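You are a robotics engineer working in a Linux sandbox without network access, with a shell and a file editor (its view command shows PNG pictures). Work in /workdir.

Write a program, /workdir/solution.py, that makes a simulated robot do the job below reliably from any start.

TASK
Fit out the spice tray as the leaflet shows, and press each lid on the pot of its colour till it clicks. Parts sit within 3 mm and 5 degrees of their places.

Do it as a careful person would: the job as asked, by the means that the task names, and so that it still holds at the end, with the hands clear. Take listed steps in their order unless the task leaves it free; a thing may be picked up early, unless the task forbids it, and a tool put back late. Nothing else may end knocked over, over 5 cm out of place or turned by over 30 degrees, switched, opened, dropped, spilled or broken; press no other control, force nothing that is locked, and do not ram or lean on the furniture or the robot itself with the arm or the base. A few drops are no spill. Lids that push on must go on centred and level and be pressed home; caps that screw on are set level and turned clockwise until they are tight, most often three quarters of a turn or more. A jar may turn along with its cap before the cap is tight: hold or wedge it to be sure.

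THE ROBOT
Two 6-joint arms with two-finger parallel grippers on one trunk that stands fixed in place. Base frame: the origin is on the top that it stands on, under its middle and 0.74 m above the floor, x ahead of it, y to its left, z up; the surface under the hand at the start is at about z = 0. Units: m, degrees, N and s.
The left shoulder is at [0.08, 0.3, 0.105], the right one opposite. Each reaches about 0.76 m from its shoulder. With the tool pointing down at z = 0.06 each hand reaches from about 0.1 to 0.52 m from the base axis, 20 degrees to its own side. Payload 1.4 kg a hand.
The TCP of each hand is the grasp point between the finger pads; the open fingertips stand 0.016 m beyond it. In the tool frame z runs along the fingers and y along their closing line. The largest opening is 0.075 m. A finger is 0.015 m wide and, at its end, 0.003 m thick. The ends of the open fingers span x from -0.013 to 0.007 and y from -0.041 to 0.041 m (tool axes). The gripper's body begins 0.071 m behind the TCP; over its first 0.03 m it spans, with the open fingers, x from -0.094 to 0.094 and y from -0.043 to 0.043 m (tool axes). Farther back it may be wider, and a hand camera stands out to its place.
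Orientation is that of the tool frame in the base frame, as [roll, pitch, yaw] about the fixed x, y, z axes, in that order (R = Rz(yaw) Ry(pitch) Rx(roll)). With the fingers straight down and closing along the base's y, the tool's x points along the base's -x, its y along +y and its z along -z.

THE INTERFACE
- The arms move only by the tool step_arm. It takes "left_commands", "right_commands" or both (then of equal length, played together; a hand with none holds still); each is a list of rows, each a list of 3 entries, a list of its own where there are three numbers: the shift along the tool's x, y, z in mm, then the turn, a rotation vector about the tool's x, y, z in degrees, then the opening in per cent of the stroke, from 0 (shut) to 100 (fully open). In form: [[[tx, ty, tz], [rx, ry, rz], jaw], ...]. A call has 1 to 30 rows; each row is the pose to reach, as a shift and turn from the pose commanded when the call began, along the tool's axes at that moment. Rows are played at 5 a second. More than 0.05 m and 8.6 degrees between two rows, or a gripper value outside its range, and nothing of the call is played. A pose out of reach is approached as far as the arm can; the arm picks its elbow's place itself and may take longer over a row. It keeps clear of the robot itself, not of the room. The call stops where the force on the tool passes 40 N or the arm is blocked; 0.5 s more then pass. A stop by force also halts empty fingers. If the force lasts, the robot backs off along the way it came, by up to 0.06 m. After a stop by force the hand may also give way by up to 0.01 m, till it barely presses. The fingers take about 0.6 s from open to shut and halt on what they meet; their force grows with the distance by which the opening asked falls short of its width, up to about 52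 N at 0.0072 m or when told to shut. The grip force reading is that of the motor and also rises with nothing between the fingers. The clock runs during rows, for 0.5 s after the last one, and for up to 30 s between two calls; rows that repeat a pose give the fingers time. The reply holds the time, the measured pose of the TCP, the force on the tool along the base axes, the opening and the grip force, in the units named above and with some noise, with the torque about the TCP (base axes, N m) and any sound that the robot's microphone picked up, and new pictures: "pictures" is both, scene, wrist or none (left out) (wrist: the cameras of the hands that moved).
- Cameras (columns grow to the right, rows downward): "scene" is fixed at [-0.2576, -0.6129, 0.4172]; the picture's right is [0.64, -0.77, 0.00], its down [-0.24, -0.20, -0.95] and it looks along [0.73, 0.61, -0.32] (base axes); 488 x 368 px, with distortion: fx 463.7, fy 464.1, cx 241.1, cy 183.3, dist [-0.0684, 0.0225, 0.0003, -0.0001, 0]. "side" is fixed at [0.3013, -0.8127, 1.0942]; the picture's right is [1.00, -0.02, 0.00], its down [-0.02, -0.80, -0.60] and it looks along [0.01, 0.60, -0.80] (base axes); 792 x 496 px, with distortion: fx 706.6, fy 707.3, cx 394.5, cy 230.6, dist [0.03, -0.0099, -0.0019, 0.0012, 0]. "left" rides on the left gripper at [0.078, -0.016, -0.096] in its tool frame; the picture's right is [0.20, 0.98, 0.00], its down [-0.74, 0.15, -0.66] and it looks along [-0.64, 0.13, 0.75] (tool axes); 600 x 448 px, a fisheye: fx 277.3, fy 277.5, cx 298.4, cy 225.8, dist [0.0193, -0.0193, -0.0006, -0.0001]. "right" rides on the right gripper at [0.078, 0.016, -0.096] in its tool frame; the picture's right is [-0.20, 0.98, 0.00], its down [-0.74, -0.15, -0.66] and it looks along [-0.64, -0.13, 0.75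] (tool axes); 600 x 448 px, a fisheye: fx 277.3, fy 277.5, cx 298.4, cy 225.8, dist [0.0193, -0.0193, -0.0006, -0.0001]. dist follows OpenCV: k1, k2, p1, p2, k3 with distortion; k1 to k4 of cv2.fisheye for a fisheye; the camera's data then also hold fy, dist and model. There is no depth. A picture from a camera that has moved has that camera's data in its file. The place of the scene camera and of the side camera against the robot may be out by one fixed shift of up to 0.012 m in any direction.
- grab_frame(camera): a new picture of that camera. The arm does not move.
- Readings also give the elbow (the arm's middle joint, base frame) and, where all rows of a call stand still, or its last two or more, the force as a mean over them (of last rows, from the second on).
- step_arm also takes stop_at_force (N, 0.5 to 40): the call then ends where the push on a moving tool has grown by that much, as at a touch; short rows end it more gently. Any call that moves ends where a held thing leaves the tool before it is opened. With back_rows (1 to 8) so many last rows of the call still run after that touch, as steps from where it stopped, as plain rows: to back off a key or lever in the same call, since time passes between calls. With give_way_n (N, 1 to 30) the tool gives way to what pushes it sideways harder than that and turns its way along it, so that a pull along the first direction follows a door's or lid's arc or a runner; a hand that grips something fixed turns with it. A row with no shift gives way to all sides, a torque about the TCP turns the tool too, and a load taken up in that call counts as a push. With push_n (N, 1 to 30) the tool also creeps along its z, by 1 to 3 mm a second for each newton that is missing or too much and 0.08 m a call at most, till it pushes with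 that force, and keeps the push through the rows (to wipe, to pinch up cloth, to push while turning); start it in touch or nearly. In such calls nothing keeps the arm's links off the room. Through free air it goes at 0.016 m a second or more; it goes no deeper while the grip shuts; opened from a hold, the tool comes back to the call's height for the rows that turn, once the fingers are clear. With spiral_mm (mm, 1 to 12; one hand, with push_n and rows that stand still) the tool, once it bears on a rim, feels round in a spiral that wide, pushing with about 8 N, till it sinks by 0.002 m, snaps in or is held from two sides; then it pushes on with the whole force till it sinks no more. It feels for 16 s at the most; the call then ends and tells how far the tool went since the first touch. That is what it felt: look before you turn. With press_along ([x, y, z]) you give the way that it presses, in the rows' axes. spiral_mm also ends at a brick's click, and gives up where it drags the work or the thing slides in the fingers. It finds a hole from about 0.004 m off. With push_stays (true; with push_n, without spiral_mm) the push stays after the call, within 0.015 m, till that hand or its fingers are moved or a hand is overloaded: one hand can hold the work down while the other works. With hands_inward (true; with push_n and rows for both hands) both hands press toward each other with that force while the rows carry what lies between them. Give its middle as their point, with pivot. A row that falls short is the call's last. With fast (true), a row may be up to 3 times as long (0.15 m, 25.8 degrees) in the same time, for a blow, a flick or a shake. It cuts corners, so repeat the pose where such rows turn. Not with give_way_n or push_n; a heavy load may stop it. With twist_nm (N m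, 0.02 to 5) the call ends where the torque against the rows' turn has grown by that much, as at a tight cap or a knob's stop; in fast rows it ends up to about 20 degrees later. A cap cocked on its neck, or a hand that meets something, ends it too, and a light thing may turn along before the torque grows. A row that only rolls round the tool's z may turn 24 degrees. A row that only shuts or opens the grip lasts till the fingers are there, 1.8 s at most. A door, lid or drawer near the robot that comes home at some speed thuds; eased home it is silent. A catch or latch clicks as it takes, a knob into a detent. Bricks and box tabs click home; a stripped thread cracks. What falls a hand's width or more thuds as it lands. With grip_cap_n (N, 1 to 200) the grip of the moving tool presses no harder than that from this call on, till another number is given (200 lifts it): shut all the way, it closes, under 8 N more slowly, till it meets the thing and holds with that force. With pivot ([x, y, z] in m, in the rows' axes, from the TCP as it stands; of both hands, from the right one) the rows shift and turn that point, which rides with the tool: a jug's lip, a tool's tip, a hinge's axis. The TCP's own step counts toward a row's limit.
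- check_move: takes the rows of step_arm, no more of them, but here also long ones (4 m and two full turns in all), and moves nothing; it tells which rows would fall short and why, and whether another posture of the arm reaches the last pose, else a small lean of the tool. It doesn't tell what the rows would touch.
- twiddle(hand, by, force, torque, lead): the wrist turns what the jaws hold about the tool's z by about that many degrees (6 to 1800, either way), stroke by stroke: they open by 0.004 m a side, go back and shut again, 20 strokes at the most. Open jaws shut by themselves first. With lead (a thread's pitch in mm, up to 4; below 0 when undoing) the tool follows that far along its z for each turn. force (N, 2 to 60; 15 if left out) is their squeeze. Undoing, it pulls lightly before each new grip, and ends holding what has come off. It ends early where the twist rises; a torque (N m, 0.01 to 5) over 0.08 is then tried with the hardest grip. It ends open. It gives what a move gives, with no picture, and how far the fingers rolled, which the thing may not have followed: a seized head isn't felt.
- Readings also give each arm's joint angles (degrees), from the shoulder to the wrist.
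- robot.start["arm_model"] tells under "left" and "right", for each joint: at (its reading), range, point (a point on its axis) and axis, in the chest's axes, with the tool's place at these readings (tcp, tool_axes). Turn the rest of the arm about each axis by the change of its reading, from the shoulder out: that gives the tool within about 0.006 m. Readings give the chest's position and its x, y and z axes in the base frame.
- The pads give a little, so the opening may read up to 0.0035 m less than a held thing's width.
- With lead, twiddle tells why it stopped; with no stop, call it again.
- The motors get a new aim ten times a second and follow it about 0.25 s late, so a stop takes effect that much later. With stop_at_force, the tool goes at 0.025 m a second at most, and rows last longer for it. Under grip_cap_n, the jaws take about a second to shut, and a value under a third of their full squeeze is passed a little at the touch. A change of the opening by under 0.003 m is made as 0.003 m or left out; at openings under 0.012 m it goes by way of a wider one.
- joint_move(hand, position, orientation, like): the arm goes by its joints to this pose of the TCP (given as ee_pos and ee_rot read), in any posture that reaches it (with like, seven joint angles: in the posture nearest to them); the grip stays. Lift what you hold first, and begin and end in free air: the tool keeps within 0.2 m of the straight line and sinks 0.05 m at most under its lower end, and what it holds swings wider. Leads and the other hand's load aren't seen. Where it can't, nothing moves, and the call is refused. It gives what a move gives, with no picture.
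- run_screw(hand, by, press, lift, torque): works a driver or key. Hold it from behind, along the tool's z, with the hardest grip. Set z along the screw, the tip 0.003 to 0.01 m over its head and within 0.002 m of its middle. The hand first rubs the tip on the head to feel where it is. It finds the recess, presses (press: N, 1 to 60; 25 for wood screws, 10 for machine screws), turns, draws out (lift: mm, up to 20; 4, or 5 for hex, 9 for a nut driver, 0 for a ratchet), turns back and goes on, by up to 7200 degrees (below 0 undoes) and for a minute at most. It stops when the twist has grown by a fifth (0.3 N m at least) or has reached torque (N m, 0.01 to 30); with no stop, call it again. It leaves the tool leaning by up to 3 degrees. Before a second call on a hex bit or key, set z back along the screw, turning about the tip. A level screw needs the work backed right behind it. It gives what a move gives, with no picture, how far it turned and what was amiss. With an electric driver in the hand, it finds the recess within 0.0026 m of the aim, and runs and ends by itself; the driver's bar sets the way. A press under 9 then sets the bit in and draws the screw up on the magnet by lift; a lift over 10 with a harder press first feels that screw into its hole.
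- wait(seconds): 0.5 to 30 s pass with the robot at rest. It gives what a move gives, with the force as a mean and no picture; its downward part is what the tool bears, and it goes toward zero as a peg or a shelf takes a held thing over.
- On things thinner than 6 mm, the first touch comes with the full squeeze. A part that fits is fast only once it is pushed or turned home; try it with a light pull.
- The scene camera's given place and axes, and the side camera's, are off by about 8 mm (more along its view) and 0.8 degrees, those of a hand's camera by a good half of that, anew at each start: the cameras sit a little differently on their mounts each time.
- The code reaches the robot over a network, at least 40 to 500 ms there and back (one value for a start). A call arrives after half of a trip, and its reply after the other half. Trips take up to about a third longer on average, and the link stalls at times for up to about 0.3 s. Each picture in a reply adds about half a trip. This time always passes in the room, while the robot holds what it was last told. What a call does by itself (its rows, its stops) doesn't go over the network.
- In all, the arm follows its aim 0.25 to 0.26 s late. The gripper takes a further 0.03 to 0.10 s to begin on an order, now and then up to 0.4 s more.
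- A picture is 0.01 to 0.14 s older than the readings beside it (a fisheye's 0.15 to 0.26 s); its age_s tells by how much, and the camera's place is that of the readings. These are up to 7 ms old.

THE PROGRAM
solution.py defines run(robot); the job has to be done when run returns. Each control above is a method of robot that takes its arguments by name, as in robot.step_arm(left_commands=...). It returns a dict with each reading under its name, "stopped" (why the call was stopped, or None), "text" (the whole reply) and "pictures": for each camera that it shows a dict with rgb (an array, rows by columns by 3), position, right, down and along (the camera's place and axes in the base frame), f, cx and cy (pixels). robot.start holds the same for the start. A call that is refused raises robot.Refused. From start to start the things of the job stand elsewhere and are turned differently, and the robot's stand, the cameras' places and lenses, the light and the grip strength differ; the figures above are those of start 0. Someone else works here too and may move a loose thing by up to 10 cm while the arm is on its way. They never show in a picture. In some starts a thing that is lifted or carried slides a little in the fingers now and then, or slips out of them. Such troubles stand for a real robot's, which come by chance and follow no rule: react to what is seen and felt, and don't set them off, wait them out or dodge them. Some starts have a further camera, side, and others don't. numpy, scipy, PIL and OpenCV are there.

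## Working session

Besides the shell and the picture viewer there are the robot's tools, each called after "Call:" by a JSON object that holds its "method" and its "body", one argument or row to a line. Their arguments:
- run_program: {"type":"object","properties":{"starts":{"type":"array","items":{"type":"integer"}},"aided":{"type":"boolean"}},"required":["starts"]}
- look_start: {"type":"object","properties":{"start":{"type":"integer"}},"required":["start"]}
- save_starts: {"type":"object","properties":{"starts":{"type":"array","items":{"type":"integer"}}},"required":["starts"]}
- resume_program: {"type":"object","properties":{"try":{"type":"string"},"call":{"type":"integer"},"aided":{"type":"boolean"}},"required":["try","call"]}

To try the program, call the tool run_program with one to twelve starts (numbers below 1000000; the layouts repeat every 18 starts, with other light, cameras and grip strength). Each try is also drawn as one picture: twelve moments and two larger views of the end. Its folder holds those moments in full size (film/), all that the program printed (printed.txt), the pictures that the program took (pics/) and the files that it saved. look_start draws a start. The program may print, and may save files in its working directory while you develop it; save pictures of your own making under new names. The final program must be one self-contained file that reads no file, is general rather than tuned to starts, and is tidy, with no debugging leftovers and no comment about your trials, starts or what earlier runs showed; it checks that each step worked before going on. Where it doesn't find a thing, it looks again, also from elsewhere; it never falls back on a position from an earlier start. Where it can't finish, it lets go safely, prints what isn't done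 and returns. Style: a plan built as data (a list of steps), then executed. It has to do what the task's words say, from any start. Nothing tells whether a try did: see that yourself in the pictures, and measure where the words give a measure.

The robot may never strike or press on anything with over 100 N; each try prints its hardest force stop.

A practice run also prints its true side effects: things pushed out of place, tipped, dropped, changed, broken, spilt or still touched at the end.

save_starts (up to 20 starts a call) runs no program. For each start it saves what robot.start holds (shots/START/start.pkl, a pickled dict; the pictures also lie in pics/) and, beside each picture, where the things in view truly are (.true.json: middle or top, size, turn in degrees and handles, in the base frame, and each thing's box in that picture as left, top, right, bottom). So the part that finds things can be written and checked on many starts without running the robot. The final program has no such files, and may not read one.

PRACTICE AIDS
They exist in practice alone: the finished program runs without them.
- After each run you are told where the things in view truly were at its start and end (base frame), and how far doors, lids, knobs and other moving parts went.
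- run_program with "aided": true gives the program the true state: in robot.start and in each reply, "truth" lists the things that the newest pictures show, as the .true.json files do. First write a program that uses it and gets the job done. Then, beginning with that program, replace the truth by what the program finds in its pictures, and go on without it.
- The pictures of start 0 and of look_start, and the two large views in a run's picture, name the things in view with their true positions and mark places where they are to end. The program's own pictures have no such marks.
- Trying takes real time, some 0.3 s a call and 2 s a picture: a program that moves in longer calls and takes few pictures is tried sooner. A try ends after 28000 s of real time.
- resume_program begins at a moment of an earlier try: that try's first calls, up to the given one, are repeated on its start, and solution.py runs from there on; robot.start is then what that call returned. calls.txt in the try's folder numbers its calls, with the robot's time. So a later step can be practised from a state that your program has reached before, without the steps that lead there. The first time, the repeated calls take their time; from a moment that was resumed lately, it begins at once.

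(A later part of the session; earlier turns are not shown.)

Call:
{"method": "run_program", "body": {
  "starts": [20,21,22,23,24,26,30,31,32,33,34,35],
  "aided": true
}}

```text
start 20: the program ran to its end; ended at 53 s after 18 calls; force stops 0; side effects: none; picture: runs/007_start20/film.png
truly, at the start (base frame, m): spice tray middle [0.332, -0.039, 0.018], turned -95.0 degrees; long divider middle [0.446, 0.205, 0.032], turned -90.0 degrees; short divider middle [0.403, 0.205, 0.032], turned -90.0 degrees; short divider middle [0.489, 0.205, 0.032], turned -90.0 degrees; red spice pot middle [0.288, -0.29, 0.039], turned 123.0 degrees; yellow spice pot middle [0.393, -0.463, 0.022], turned -175.0 degrees; green spice pot middle [0.468, -0.131, 0.021], turned -150.0 degrees; blue spice pot middle [0.288, -0.364, 0.039], turned 38.0 degrees; orange spice pot middle [0.389, -0.242, 0.039], turned -136.0 degrees; black spice pot middle [0.462, -0.291, 0.039], turned -81.0 degrees; red pot lid middle [0.405, 0.096, 0.03], turned -91.0 degrees; yellow pot lid middle [0.302, 0.11, 0.03], turned 17.0 degrees; green pot lid middle [0.289, 0.182, 0.03], turned 89.0 degrees; blue pot lid middle [0.338, 0.281, 0.03], turned -90.0 degrees; orange pot lid middle [0.251, 0.337, 0.021], turned -36.0 degrees; black pot lid middle [0.231, 0.225, 0.03], turned -90.0 degrees
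truly, at the end (base frame, m): spice tray middle [0.332, -0.039, 0.018], turned -95.0 degrees; long divider middle [0.446, 0.205, 0.032], turned -90.0 degrees; short divider middle [0.403, 0.205, 0.032], turned -90.0 degrees; short divider middle [0.489, 0.205, 0.032], turned -90.0 degrees; red spice pot middle [0.288, -0.29, 0.039], turned 123.0 degrees; yellow spice pot middle [0.393, -0.463, 0.022], turned -175.0 degrees; green spice pot middle [0.468, -0.131, 0.021], turned -150.0 degrees; blue spice pot middle [0.288, -0.364, 0.039], turned 38.0 degrees; orange spice pot middle [0.389, -0.242, 0.039], turned -136.0 degrees; black spice pot middle [0.462, -0.291, 0.039], turned -81.0 degrees; red pot lid middle [0.405, 0.096, 0.03], turned -91.0 degrees; yellow pot lid middle [0.302, 0.11, 0.03], turned 17.0 degrees; green pot lid middle [0.289, 0.182, 0.03], turned 89.0 degrees; blue pot lid middle [0.338, 0.281, 0.03], turned -90.0 degrees; orange pot lid middle [0.251, 0.337, 0.021], turned -36.0 degrees; black pot lid middle [0.231, 0.225, 0.03], turned -90.0 degrees

start 21: the program ran to its end; ended at 50 s after 18 calls; force stops 0; side effects: none; picture: runs/007_start21/film.png
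truly, at the start (base frame, m): spice tray middle [0.405, 0.084, 0.018], turned 7.0 degrees; long divider middle [0.446, 0.305, 0.032], turned -90.0 degrees; short divider middle [0.403, 0.305, 0.032], turned -90.0 degrees; short divider middle [0.489, 0.305, 0.032], turned -90.0 degrees; red spice pot middle [0.231, -0.154, 0.021], turned 117.0 degrees; yellow spice pot middle [0.493, -0.074, 0.028], turned -7.0 degrees; green spice pot middle [0.307, -0.16, 0.039], turned 81.0 degrees; blue spice pot middle [0.34, -0.272, 0.039], turned 177.0 degrees; orange spice pot middle [0.302, -0.038, 0.028], turned 104.0 degrees; black spice pot middle [0.23, -0.229, 0.021], turned -12.0 degrees; red pot lid middle [0.362, 0.229, 0.03], turned -94.0 degrees; yellow pot lid middle [0.251, 0.235, 0.03], turned 47.0 degrees; green pot lid middle [0.325, 0.303, 0.03], turned -76.0 degrees; blue pot lid middle [0.324, 0.394, 0.03], turned 6.0 degrees; orange pot lid middle [0.262, 0.381, 0.03], turned -90.0 degrees; black pot lid middle [0.262, 0.305, 0.03], turned -90.0 degrees
truly, at the end (base frame, m): spice tray middle [0.405, 0.084, 0.018], turned 7.0 degrees; long divider middle [0.446, 0.305, 0.032], turned -90.0 degrees; short divider middle [0.403, 0.305, 0.032], turned -90.0 degrees; short divider middle [0.489, 0.305, 0.032], turned -90.0 degrees; red spice pot middle [0.231, -0.154, 0.021], turned 117.0 degrees; yellow spice pot middle [0.493, -0.074, 0.028], turned -7.0 degrees; green spice pot middle [0.307, -0.16, 0.039], turned 81.0 degrees; blue spice pot middle [0.34, -0.272, 0.039], turned 177.0 degrees; orange spice pot middle [0.302, -0.038, 0.028], turned 104.0 degrees; black spice pot middle [0.23, -0.229, 0.021], turned -12.0 degrees; red pot lid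 middle [0.362, 0.229, 0.03], turned -94.0 degrees; yellow pot lid middle [0.251, 0.235, 0.03], turned 47.0 degrees; green pot lid middle [0.325, 0.303, 0.03], turned -76.0 degrees; blue pot lid middle [0.324, 0.394, 0.03], turned 6.0 degrees; orange pot lid middle [0.262, 0.381, 0.03], turned -90.0 degrees; black pot lid middle [0.262, 0.305, 0.03], turned -90.0 degrees

start 22: the program ran to its end; ended at 52 s after 18 calls; force stops 0; side effects: none; picture: runs/007_start22/film.png
truly, at the start (base frame, m): spice tray middle [0.343, -0.035, 0.018], turned -94.0 degrees; long divider middle [0.444, 0.21, 0.032], turned -88.0 degrees; short divider middle [0.401, 0.208, 0.032], turned -88.0 degrees; short divider middle [0.487, 0.212, 0.032], turned -88.0 degrees; red spice pot middle [0.235, -0.275, 0.021], turned -2.0 degrees; yellow spice pot middle [0.494, -0.403, 0.029], turned -156.0 degrees; green spice pot middle [0.36, -0.216, 0.039], turned -64.0 degrees; blue spice pot middle [0.404, -0.37, 0.039], turned -29.0 degrees; orange spice pot middle [0.454, -0.212, 0.039], turned 37.0 degrees; black spice pot middle [0.217, -0.173, 0.022], turned 88.0 degrees; red pot lid middle [0.356, 0.128, 0.03], turned 47.0 degrees; yellow pot lid middle [0.272, 0.109, 0.03], turned -124.0 degrees; green pot lid middle [0.336, 0.206, 0.03], turned -88.0 degrees; blue pot lid middle [0.333, 0.281, 0.03], turned -88.0 degrees; orange pot lid middle [0.428, 0.341, 0.021], turned -104.0 degrees; black pot lid middle [0.26, 0.202, 0.03], turned -88.0 degrees
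truly, at the end (base frame, m): spice tray middle [0.343, -0.035, 0.018], turned -94.0 degrees; long divider middle [0.444, 0.21, 0.032], turned -88.0 degrees; short divider middle [0.401, 0.208, 0.032], turned -88.0 degrees; short divider middle [0.487, 0.212, 0.032], turned -88.0 degrees; red spice pot middle [0.235, -0.275, 0.021], turned -2.0 degrees; yellow spice pot middle [0.494, -0.403, 0.029], turned -156.0 degrees; green spice pot middle [0.36, -0.216, 0.039], turned -64.0 degrees; blue spice pot middle [0.404, -0.37, 0.039], turned -29.0 degrees; orange spice pot middle [0.454, -0.212, 0.039], turned 37.0 degrees; black spice pot middle [0.217, -0.173, 0.022], turned 88.0 degrees; red pot lid middle [0.356, 0.128, 0.03], turned 47.0 degrees; yellow pot lid middle [0.272, 0.109, 0.03], turned -124.0 degrees; green pot lid middle [0.336, 0.206, 0.03], turned -88.0 degrees; blue pot lid middle [0.333, 0.281, 0.03], turned -88.0 degrees; orange pot lid middle [0.428, 0.341, 0.021], turned -104.0 degrees; black pot lid middle [0.26, 0.202, 0.03], turned -88.0 degrees

start 23: the program ran to its end; ended at 51 s after 18 calls; force stops 0; side effects: none; picture: runs/007_start23/film.png
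truly, at the start (base frame, m): spice tray middle [0.315, 0.066, 0.018], turned -98.0 degrees; long divider middle [0.446, 0.305, 0.032], turned -90.0 degrees; short divider middle [0.403, 0.305, 0.032], turned -90.0 degrees; short divider middle [0.489, 0.305, 0.032], turned -90.0 degrees; red spice pot middle [0.336, -0.185, 0.039], turned 151.0 degrees; yellow spice pot middle [0.459, -0.137, 0.021], turned 74.0 degrees; green spice pot middle [0.3, -0.108, 0.039], turned 75.0 degrees; blue spice pot middle [0.319, -0.354, 0.022], turned 176.0 degrees; orange spice pot middle [0.424, -0.216, 0.039], turned 15.0 degrees; black spice pot middle [0.205, -0.144, 0.028], turned 91.0 degrees; red pot lid middle [0.467, 0.169, 0.019], turned 150.0 degrees; yellow pot lid middle [0.272, 0.216, 0.03], turned 88.0 degrees; green pot lid middle [0.338, 0.305, 0.03], turned -90.0 degrees; blue pot lid middle [0.362, 0.411, 0.03], turned 89.0 degrees; orange pot lid middle [0.272, 0.42, 0.03], turned 11.0 degrees; black pot lid middle [0.262, 0.305, 0.03], turned -90.0 degrees
truly, at the end (base frame, m): spice tray middle [0.315, 0.066, 0.018], turned -98.0 degrees; long divider middle [0.446, 0.305, 0.032], turned -90.0 degrees; short divider middle [0.403, 0.305, 0.032], turned -90.0 degrees; short divider middle [0.489, 0.305, 0.032], turned -90.0 degrees; red spice pot middle [0.336, -0.185, 0.039], turned 151.0 degrees; yellow spice pot middle [0.459, -0.137, 0.021], turned 74.0 degrees; green spice pot middle [0.3, -0.108, 0.039], turned 75.0 degrees; blue spice pot middle [0.319, -0.354, 0.022], turned 176.0 degrees; orange spice pot middle [0.424, -0.216, 0.039], turned 15.0 degrees; black spice pot middle [0.205, -0.144, 0.028], turned 91.0 degrees; red pot lid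 middle [0.467, 0.169, 0.019], turned 150.0 degrees; yellow pot lid middle [0.272, 0.216, 0.03], turned 88.0 degrees; green pot lid middle [0.338, 0.305, 0.03], turned -90.0 degrees; blue pot lid middle [0.362, 0.411, 0.03], turned 89.0 degrees; orange pot lid middle [0.272, 0.42, 0.03], turned 11.0 degrees; black pot lid middle [0.262, 0.305, 0.03], turned -90.0 degrees

start 24: the program ran to its end; ended at 53 s after 18 calls; force stops 0; side effects: none; picture: runs/007_start24/film.png
truly, at the start (base frame, m): spice tray middle [0.295, -0.042, 0.018], turned 170.0 degrees; long divider middle [0.446, 0.205, 0.032], turned -90.0 degrees; short divider middle [0.403, 0.205, 0.032], turned -90.0 degrees; short divider middle [0.489, 0.205, 0.032], turned -90.0 degrees; red spice pot middle [0.443, -0.209, 0.039], turned 35.0 degrees; yellow spice pot middle [0.492, -0.287, 0.028], turned 104.0 degrees; green spice pot middle [0.228, -0.244, 0.021], turned 110.0 degrees; blue spice pot middle [0.403, -0.457, 0.022], turned 2.0 degrees; orange spice pot middle [0.327, -0.183, 0.039], turned 110.0 degrees; black spice pot middle [0.369, -0.28, 0.039], turned -171.0 degrees; red pot lid middle [0.334, 0.182, 0.03], turned -69.0 degrees; yellow pot lid middle [0.266, 0.088, 0.03], turned -90.0 degrees; green pot lid middle [0.471, 0.07, 0.02], turned 115.0 degrees; blue pot lid middle [0.357, 0.323, 0.03], turned 8.0 degrees; orange pot lid middle [0.261, 0.336, 0.022], turned -3.0 degrees; black pot lid middle [0.236, 0.226, 0.03], turned -72.0 degrees
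truly, at the end (base frame, m): spice tray middle [0.295, -0.042, 0.018], turned 170.0 degrees; long divider middle [0.446, 0.205, 0.032], turned -90.0 degrees; short divider middle [0.403, 0.205, 0.032], turned -90.0 degrees; short divider middle [0.489, 0.205, 0.032], turned -90.0 degrees; red spice pot middle [0.443, -0.209, 0.039], turned 35.0 degrees; yellow spice pot middle [0.492, -0.287, 0.028], turned 104.0 degrees; green spice pot middle [0.228, -0.244, 0.021], turned 110.0 degrees; blue spice pot middle [0.403, -0.457, 0.022], turned 2.0 degrees; orange spice pot middle [0.327, -0.183, 0.039], turned 110.0 degrees; black spice pot middle [0.369, -0.28, 0.039], turned -171.0 degrees; red pot lid middle [0.334, 0.182, 0.03], turned -69.0 degrees; yellow pot lid middle [0.266, 0.088, 0.03], turned -90.0 degrees; green pot lid middle [0.471, 0.07, 0.02], turned 115.0 degrees; blue pot lid middle [0.357, 0.323, 0.03], turned 8.0 degrees; orange pot lid middle [0.261, 0.336, 0.022], turned -3.0 degrees; black pot lid middle [0.236, 0.226, 0.03], turned -72.0 degrees

start 26: the program ran to its end; ended at 51 s after 18 calls; force stops 0; side effects: none; picture: runs/007_start26/film.png
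truly, at the start (base frame, m): spice tray middle [0.357, -0.016, 0.018], turned -6.0 degrees; long divider middle [0.446, 0.205, 0.032], turned -90.0 degrees; short divider middle [0.403, 0.205, 0.032], turned -90.0 degrees; short divider middle [0.489, 0.205, 0.032], turned -90.0 degrees; red spice pot middle [0.369, -0.306, 0.039], turned -98.0 degrees; yellow spice pot middle [0.342, -0.383, 0.039], turned 5.0 degrees; green spice pot middle [0.223, -0.159, 0.022], turned 81.0 degrees; blue spice pot middle [0.256, -0.362, 0.039], turned 142.0 degrees; orange spice pot middle [0.476, -0.193, 0.039], turned 45.0 degrees; black spice pot middle [0.445, -0.319, 0.039], turned -59.0 degrees; red pot lid middle [0.316, 0.102, 0.03], turned -107.0 degrees; yellow pot lid middle [0.217, 0.124, 0.021], turned 84.0 degrees; green pot lid middle [0.296, 0.221, 0.03], turned -80.0 degrees; blue pot lid middle [0.338, 0.281, 0.03], turned -90.0 degrees; orange pot lid middle [0.262, 0.281, 0.03], turned -90.0 degrees; black pot lid middle [0.216, 0.19, 0.021], turned -105.0 degrees
truly, at the end (base frame, m): spice tray middle [0.357, -0.016, 0.018], turned -6.0 degrees; long divider middle [0.446, 0.205, 0.032], turned -90.0 degrees; short divider middle [0.403, 0.205, 0.032], turned -90.0 degrees; short divider middle [0.489, 0.205, 0.032], turned -90.0 degrees; red spice pot middle [0.369, -0.306, 0.039], turned -98.0 degrees; yellow spice pot middle [0.342, -0.383, 0.039], turned 5.0 degrees; green spice pot middle [0.223, -0.159, 0.022], turned 81.0 degrees; blue spice pot middle [0.256, -0.362, 0.039], turned 142.0 degrees; orange spice pot middle [0.476, -0.193, 0.039], turned 45.0 degrees; black spice pot middle [0.445, -0.319, 0.039], turned -59.0 degrees; red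 pot lid middle [0.316, 0.102, 0.03], turned -107.0 degrees; yellow pot lid middle [0.217, 0.124, 0.021], turned 84.0 degrees; green pot lid middle [0.296, 0.221, 0.03], turned -80.0 degrees; blue pot lid middle [0.338, 0.281, 0.03], turned -90.0 degrees; orange pot lid middle [0.262, 0.281, 0.03], turned -90.0 degrees; black pot lid middle [0.216, 0.19, 0.021], turned -105.0 degrees

start 30: the program ran to its end; ended at 53 s after 18 calls; force stops 0; side effects: none; picture: runs/007_start30/film.png
truly, at the start (base frame, m): spice tray middle [0.273, -0.036, 0.018], turned -1.0 degrees; long divider middle [0.396, 0.205, 0.032], turned -90.0 degrees; short divider middle [0.353, 0.205, 0.032], turned -90.0 degrees; short divider middle [0.439, 0.205, 0.032], turned -90.0 degrees; red spice pot middle [0.409, -0.348, 0.039], turned -88.0 degrees; yellow spice pot middle [0.442, -0.194, 0.021], turned 95.0 degrees; green spice pot middle [0.322, -0.176, 0.039], turned 157.0 degrees; blue spice pot middle [0.252, -0.403, 0.039], turned 72.0 degrees; orange spice pot middle [0.182, -0.233, 0.021], turned -57.0 degrees; black spice pot middle [0.396, -0.289, 0.039], turned -84.0 degrees; red pot lid middle [0.283, 0.09, 0.03], turned -94.0 degrees; yellow pot lid middle [0.167, 0.141, 0.022], turned 35.0 degrees; green pot lid middle [0.288, 0.205, 0.03], turned -90.0 degrees; blue pot lid middle [0.293, 0.337, 0.021], turned -72.0 degrees; orange pot lid middle [0.369, 0.338, 0.02], turned 128.0 degrees; black pot lid middle [0.212, 0.205, 0.03], turned -90.0 degrees
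truly, at the end (base frame, m): spice tray middle [0.273, -0.036, 0.018], turned -1.0 degrees; long divider middle [0.396, 0.205, 0.032], turned -90.0 degrees; short divider middle [0.353, 0.205, 0.032], turned -90.0 degrees; short divider middle [0.439, 0.205, 0.032], turned -90.0 degrees; red spice pot middle [0.409, -0.348, 0.039], turned -88.0 degrees; yellow spice pot middle [0.442, -0.194, 0.021], turned 95.0 degrees; green spice pot middle [0.322, -0.176, 0.039], turned 157.0 degrees; blue spice pot middle [0.252, -0.403, 0.039], turned 72.0 degrees; orange spice pot middle [0.182, -0.233, 0.021], turned -57.0 degrees; black spice pot middle [0.396, -0.289, 0.039], turned -84.0 degrees; red pot lid middle [0.283, 0.09, 0.03], turned -94.0 degrees; yellow pot lid middle [0.167, 0.141, 0.022], turned 35.0 degrees; green pot lid middle [0.288, 0.205, 0.03], turned -90.0 degrees; blue pot lid middle [0.293, 0.337, 0.021], turned -72.0 degrees; orange pot lid middle [0.369, 0.338, 0.02], turned 128.0 degrees; black pot lid middle [0.212, 0.205, 0.03], turned -90.0 degrees

start 31: the program ran to its end; ended at 50 s after 18 calls; force stops 0; side effects: none; picture: runs/007_start31/film.png
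truly, at the start (base frame, m): spice tray middle [0.313, -0.003, 0.018], turned -87.0 degrees; long divider middle [0.396, 0.255, 0.032], turned -90.0 degrees; short divider middle [0.353, 0.255, 0.032], turned -90.0 degrees; short divider middle [0.439, 0.255, 0.032], turned -90.0 degrees; red spice pot middle [0.202, -0.274, 0.029], turned 100.0 degrees; yellow spice pot middle [0.371, -0.409, 0.022], turned 180.0 degrees; green spice pot middle [0.165, -0.2, 0.022], turned -85.0 degrees; blue spice pot middle [0.482, -0.331, 0.022], turned -94.0 degrees; orange spice pot middle [0.283, -0.203, 0.039], turned 31.0 degrees; black spice pot middle [0.4, -0.245, 0.039], turned -72.0 degrees; red pot lid middle [0.339, 0.148, 0.03], turned 5.0 degrees; yellow pot lid middle [0.291, 0.261, 0.03], turned 119.0 degrees; green pot lid middle [0.441, 0.123, 0.021], turned 134.0 degrees; blue pot lid middle [0.316, 0.359, 0.03], turned 141.0 degrees; orange pot lid middle [0.386, 0.386, 0.022], turned -171.0 degrees; black pot lid middle [0.182, 0.238, 0.03], turned -83.0 degrees
truly, at the end (base frame, m): spice tray middle [0.313, -0.003, 0.018], turned -87.0 degrees; long divider middle [0.396, 0.255, 0.032], turned -90.0 degrees; short divider middle [0.353, 0.255, 0.032], turned -90.0 degrees; short divider middle [0.439, 0.255, 0.032], turned -90.0 degrees; red spice pot middle [0.202, -0.274, 0.029], turned 100.0 degrees; yellow spice pot middle [0.371, -0.409, 0.022], turned 180.0 degrees; green spice pot middle [0.165, -0.2, 0.022], turned -85.0 degrees; blue spice pot middle [0.482, -0.331, 0.022], turned -94.0 degrees; orange spice pot middle [0.283, -0.203, 0.039], turned 31.0 degrees; black spice pot middle [0.4, -0.245, 0.039], turned -72.0 degrees; red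 pot lid middle [0.339, 0.148, 0.03], turned 5.0 degrees; yellow pot lid middle [0.291, 0.261, 0.03], turned 119.0 degrees; green pot lid middle [0.441, 0.123, 0.021], turned 134.0 degrees; blue pot lid middle [0.316, 0.359, 0.03], turned 141.0 degrees; orange pot lid middle [0.386, 0.386, 0.022], turned -171.0 degrees; black pot lid middle [0.182, 0.238, 0.03], turned -83.0 degrees

start 32: the program ran to its end; ended at 54 s after 18 calls; force stops 0; side effects: none; picture: runs/007_start32/film.png
truly, at the start (base frame, m): spice tray middle [0.348, -0.09, 0.018], turned -90.0 degrees; long divider middle [0.446, 0.155, 0.032], turned -90.0 degrees; short divider middle [0.403, 0.155, 0.032], turned -90.0 degrees; short divider middle [0.489, 0.155, 0.032], turned -90.0 degrees; red spice pot middle [0.29, -0.388, 0.039], turned -140.0 degrees; yellow spice pot middle [0.36, -0.509, 0.022], turned -179.0 degrees; green spice pot middle [0.268, -0.24, 0.039], turned 56.0 degrees; blue spice pot middle [0.457, -0.29, 0.021], turned 124.0 degrees; orange spice pot middle [0.355, -0.223, 0.039], turned 11.0 degrees; black spice pot middle [0.174, -0.32, 0.022], turned -74.0 degrees; red pot lid middle [0.316, 0.049, 0.03], turned -24.0 degrees; yellow pot lid middle [0.24, 0.05, 0.03], turned 139.0 degrees; green pot lid middle [0.338, 0.155, 0.03], turned -90.0 degrees; blue pot lid middle [0.38, 0.264, 0.03], turned 58.0 degrees; orange pot lid middle [0.216, 0.262, 0.021], turned 136.0 degrees; black pot lid middle [0.262, 0.155, 0.03], turned -90.0 degrees
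truly, at the end (base frame, m): spice tray middle [0.348, -0.09, 0.018], turned -90.0 degrees; long divider middle [0.446, 0.155, 0.032], turned -90.0 degrees; short divider middle [0.403, 0.155, 0.032], turned -90.0 degrees; short divider middle [0.489, 0.155, 0.032], turned -90.0 degrees; red spice pot middle [0.29, -0.388, 0.039], turned -140.0 degrees; yellow spice pot middle [0.36, -0.509, 0.022], turned -179.0 degrees; green spice pot middle [0.268, -0.24, 0.039], turned 56.0 degrees; blue spice pot middle [0.457, -0.29, 0.021], turned 124.0 degrees; orange spice pot middle [0.355, -0.223, 0.039], turned 11.0 degrees; black spice pot middle [0.174, -0.32, 0.022], turned -74.0 degrees; red pot lid middle [0.316, 0.049, 0.03], turned -24.0 degrees; yellow pot lid middle [0.24, 0.05, 0.03], turned 139.0 degrees; green pot lid middle [0.338, 0.155, 0.03], turned -90.0 degrees; blue pot lid middle [0.38, 0.264, 0.03], turned 58.0 degrees; orange pot lid middle [0.216, 0.262, 0.021], turned 136.0 degrees; black pot lid middle [0.262, 0.155, 0.03], turned -90.0 degrees

start 33: the program ran to its end; ended at 49 s after 18 calls; force stops 0; side effects: none; picture: runs/007_start33/film.png
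truly, at the start (base frame, m): spice tray middle [0.331, -0.037, 0.018], turned -89.0 degrees; long divider middle [0.446, 0.205, 0.032], turned -90.0 degrees; short divider middle [0.403, 0.205, 0.032], turned -90.0 degrees; short divider middle [0.489, 0.205, 0.032], turned -90.0 degrees; red spice pot middle [0.244, -0.257, 0.039], turned 1.0 degrees; yellow spice pot middle [0.452, -0.159, 0.021], turned -174.0 degrees; green spice pot middle [0.172, -0.343, 0.022], turned 91.0 degrees; blue spice pot middle [0.514, -0.343, 0.021], turned -169.0 degrees; orange spice pot middle [0.31, -0.291, 0.039], turned -89.0 degrees; black spice pot middle [0.399, -0.235, 0.039], turned 83.0 degrees; red pot lid middle [0.252, 0.095, 0.03], turned 2.0 degrees; yellow pot lid middle [0.482, 0.047, 0.012], turned 117.0 degrees; green pot lid middle [0.338, 0.205, 0.03], turned -90.0 degrees; blue pot lid middle [0.243, 0.298, 0.03], turned 145.0 degrees; orange pot lid middle [0.403, 0.306, 0.03], turned 21.0 degrees; black pot lid middle [0.213, 0.192, 0.02], turned -148.0 degrees
truly, at the end (base frame, m): spice tray middle [0.331, -0.037, 0.018], turned -89.0 degrees; long divider middle [0.446, 0.205, 0.032], turned -90.0 degrees; short divider middle [0.403, 0.205, 0.032], turned -90.0 degrees; short divider middle [0.489, 0.205, 0.032], turned -90.0 degrees; red spice pot middle [0.244, -0.257, 0.039], turned 1.0 degrees; yellow spice pot middle [0.452, -0.159, 0.021], turned -174.0 degrees; green spice pot middle [0.172, -0.343, 0.022], turned 91.0 degrees; blue spice pot middle [0.514, -0.343, 0.021], turned -169.0 degrees; orange spice pot middle [0.31, -0.291, 0.039], turned -89.0 degrees; black spice pot middle [0.399, -0.235, 0.039], turned 83.0 degrees;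 red pot lid middle [0.252, 0.095, 0.03], turned 2.0 degrees; yellow pot lid middle [0.482, 0.047, 0.012], turned 117.0 degrees; green pot lid middle [0.338, 0.205, 0.03], turned -90.0 degrees; blue pot lid middle [0.243, 0.298, 0.03], turned 145.0 degrees; orange pot lid middle [0.403, 0.306, 0.03], turned 21.0 degrees; black pot lid middle [0.213, 0.192, 0.02], turned -148.0 degrees

start 34: the program ran to its end; ended at 49 s after 18 calls; force stops 0; side effects: none; picture: runs/007_start34/film.png
truly, at the start (base frame, m): spice tray middle [0.369, -0.115, 0.018], turned 12.0 degrees; long divider middle [0.446, 0.155, 0.032], turned -90.0 degrees; short divider middle [0.403, 0.155, 0.032], turned -90.0 degrees; short divider middle [0.489, 0.155, 0.032], turned -90.0 degrees; red spice pot middle [0.23, -0.344, 0.021], turned 164.0 degrees; yellow spice pot middle [0.461, -0.435, 0.039], turned -164.0 degrees; green spice pot middle [0.456, -0.349, 0.039], turned 161.0 degrees; blue spice pot middle [0.355, -0.438, 0.039], turned -140.0 degrees; orange spice pot middle [0.421, -0.256, 0.039], turned 83.0 degrees; black spice pot middle [0.385, -0.338, 0.039], turned 2.0 degrees; red pot lid middle [0.488, 0.053, 0.03], turned -83.0 degrees; yellow pot lid middle [0.262, 0.079, 0.03], turned -90.0 degrees; green pot lid middle [0.328, 0.015, 0.016], turned -28.0 degrees; blue pot lid middle [0.338, 0.231, 0.03], turned -90.0 degrees; orange pot lid middle [0.263, 0.268, 0.03], turned -80.0 degrees; black pot lid middle [0.262, 0.155, 0.03], turned -90.0 degrees
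truly, at the end (base frame, m): spice tray middle [0.369, -0.115, 0.018], turned 12.0 degrees; long divider middle [0.446, 0.155, 0.032], turned -90.0 degrees; short divider middle [0.403, 0.155, 0.032], turned -90.0 degrees; short divider middle [0.489, 0.155, 0.032], turned -90.0 degrees; red spice pot middle [0.23, -0.344, 0.021], turned 164.0 degrees; yellow spice pot middle [0.461, -0.435, 0.039], turned -164.0 degrees; green spice pot middle [0.456, -0.349, 0.039], turned 161.0 degrees; blue spice pot middle [0.355, -0.438, 0.039], turned -140.0 degrees; orange spice pot middle [0.421, -0.256, 0.039], turned 83.0 degrees; black spice pot middle [0.385, -0.338, 0.039], turned 2.0 degrees; red pot lid middle [0.488, 0.053, 0.03], turned -83.0 degrees; yellow pot lid middle [0.262, 0.079, 0.03], turned -90.0 degrees; green pot lid middle [0.328, 0.015, 0.016], turned -28.0 degrees; blue pot lid middle [0.338, 0.231, 0.03], turned -90.0 degrees; orange pot lid middle [0.263, 0.268, 0.03], turned -80.0 degrees; black pot lid middle [0.262, 0.155, 0.03], turned -90.0 degrees

start 35: the program ran to its end; ended at 49 s after 18 calls; force stops 0; side effects: none; picture: runs/007_start35/film.png
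truly, at the start (base frame, m): spice tray middle [0.348, 0.06, 0.018], turned -90.0 degrees; long divider middle [0.446, 0.305, 0.032], turned -90.0 degrees; short divider middle [0.403, 0.305, 0.032], turned -90.0 degrees; short divider middle [0.489, 0.305, 0.032], turned -90.0 degrees; red spice pot middle [0.413, -0.176, 0.039], turned -171.0 degrees; yellow spice pot middle [0.55, -0.165, 0.022], turned -84.0 degrees; green spice pot middle [0.356, -0.077, 0.039], turned 104.0 degrees; blue spice pot middle [0.382, -0.253, 0.039], turned -113.0 degrees; orange spice pot middle [0.484, -0.003, 0.022], turned 3.0 degrees; black spice pot middle [0.27, -0.18, 0.028], turned -179.0 degrees; red pot lid middle [0.319, 0.189, 0.03], turned -173.0 degrees; yellow pot lid middle [0.216, 0.187, 0.021], turned 139.0 degrees; green pot lid middle [0.338, 0.305, 0.03], turned -90.0 degrees; blue pot lid middle [0.328, 0.436, 0.022], turned 74.0 degrees; orange pot lid middle [0.249, 0.403, 0.03], turned -12.0 degrees; black pot lid middle [0.241, 0.278, 0.03], turned -66.0 degrees
truly, at the end (base frame, m): spice tray middle [0.348, 0.06, 0.018], turned -90.0 degrees; long divider middle [0.446, 0.305, 0.032], turned -90.0 degrees; short divider middle [0.403, 0.305, 0.032], turned -90.0 degrees; short divider middle [0.489, 0.305, 0.032], turned -90.0 degrees; red spice pot middle [0.413, -0.176, 0.039], turned -171.0 degrees; yellow spice pot middle [0.55, -0.165, 0.022], turned -84.0 degrees; green spice pot middle [0.356, -0.077, 0.039], turned 104.0 degrees; blue spice pot middle [0.382, -0.253, 0.039], turned -113.0 degrees; orange spice pot middle [0.484, -0.003, 0.022], turned 3.0 degrees; black spice pot middle [0.27, -0.18, 0.028], turned -179.0 degrees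; red pot lid middle [0.319, 0.189, 0.03], turned -173.0 degrees; yellow pot lid middle [0.216, 0.187, 0.021], turned 139.0 degrees; green pot lid middle [0.338, 0.305, 0.03], turned -90.0 degrees; blue pot lid middle [0.328, 0.436, 0.022], turned 74.0 degrees; orange pot lid middle [0.249, 0.403, 0.03], turned -12.0 degrees; black pot lid middle [0.241, 0.278, 0.03], turned -66.0 degrees
```

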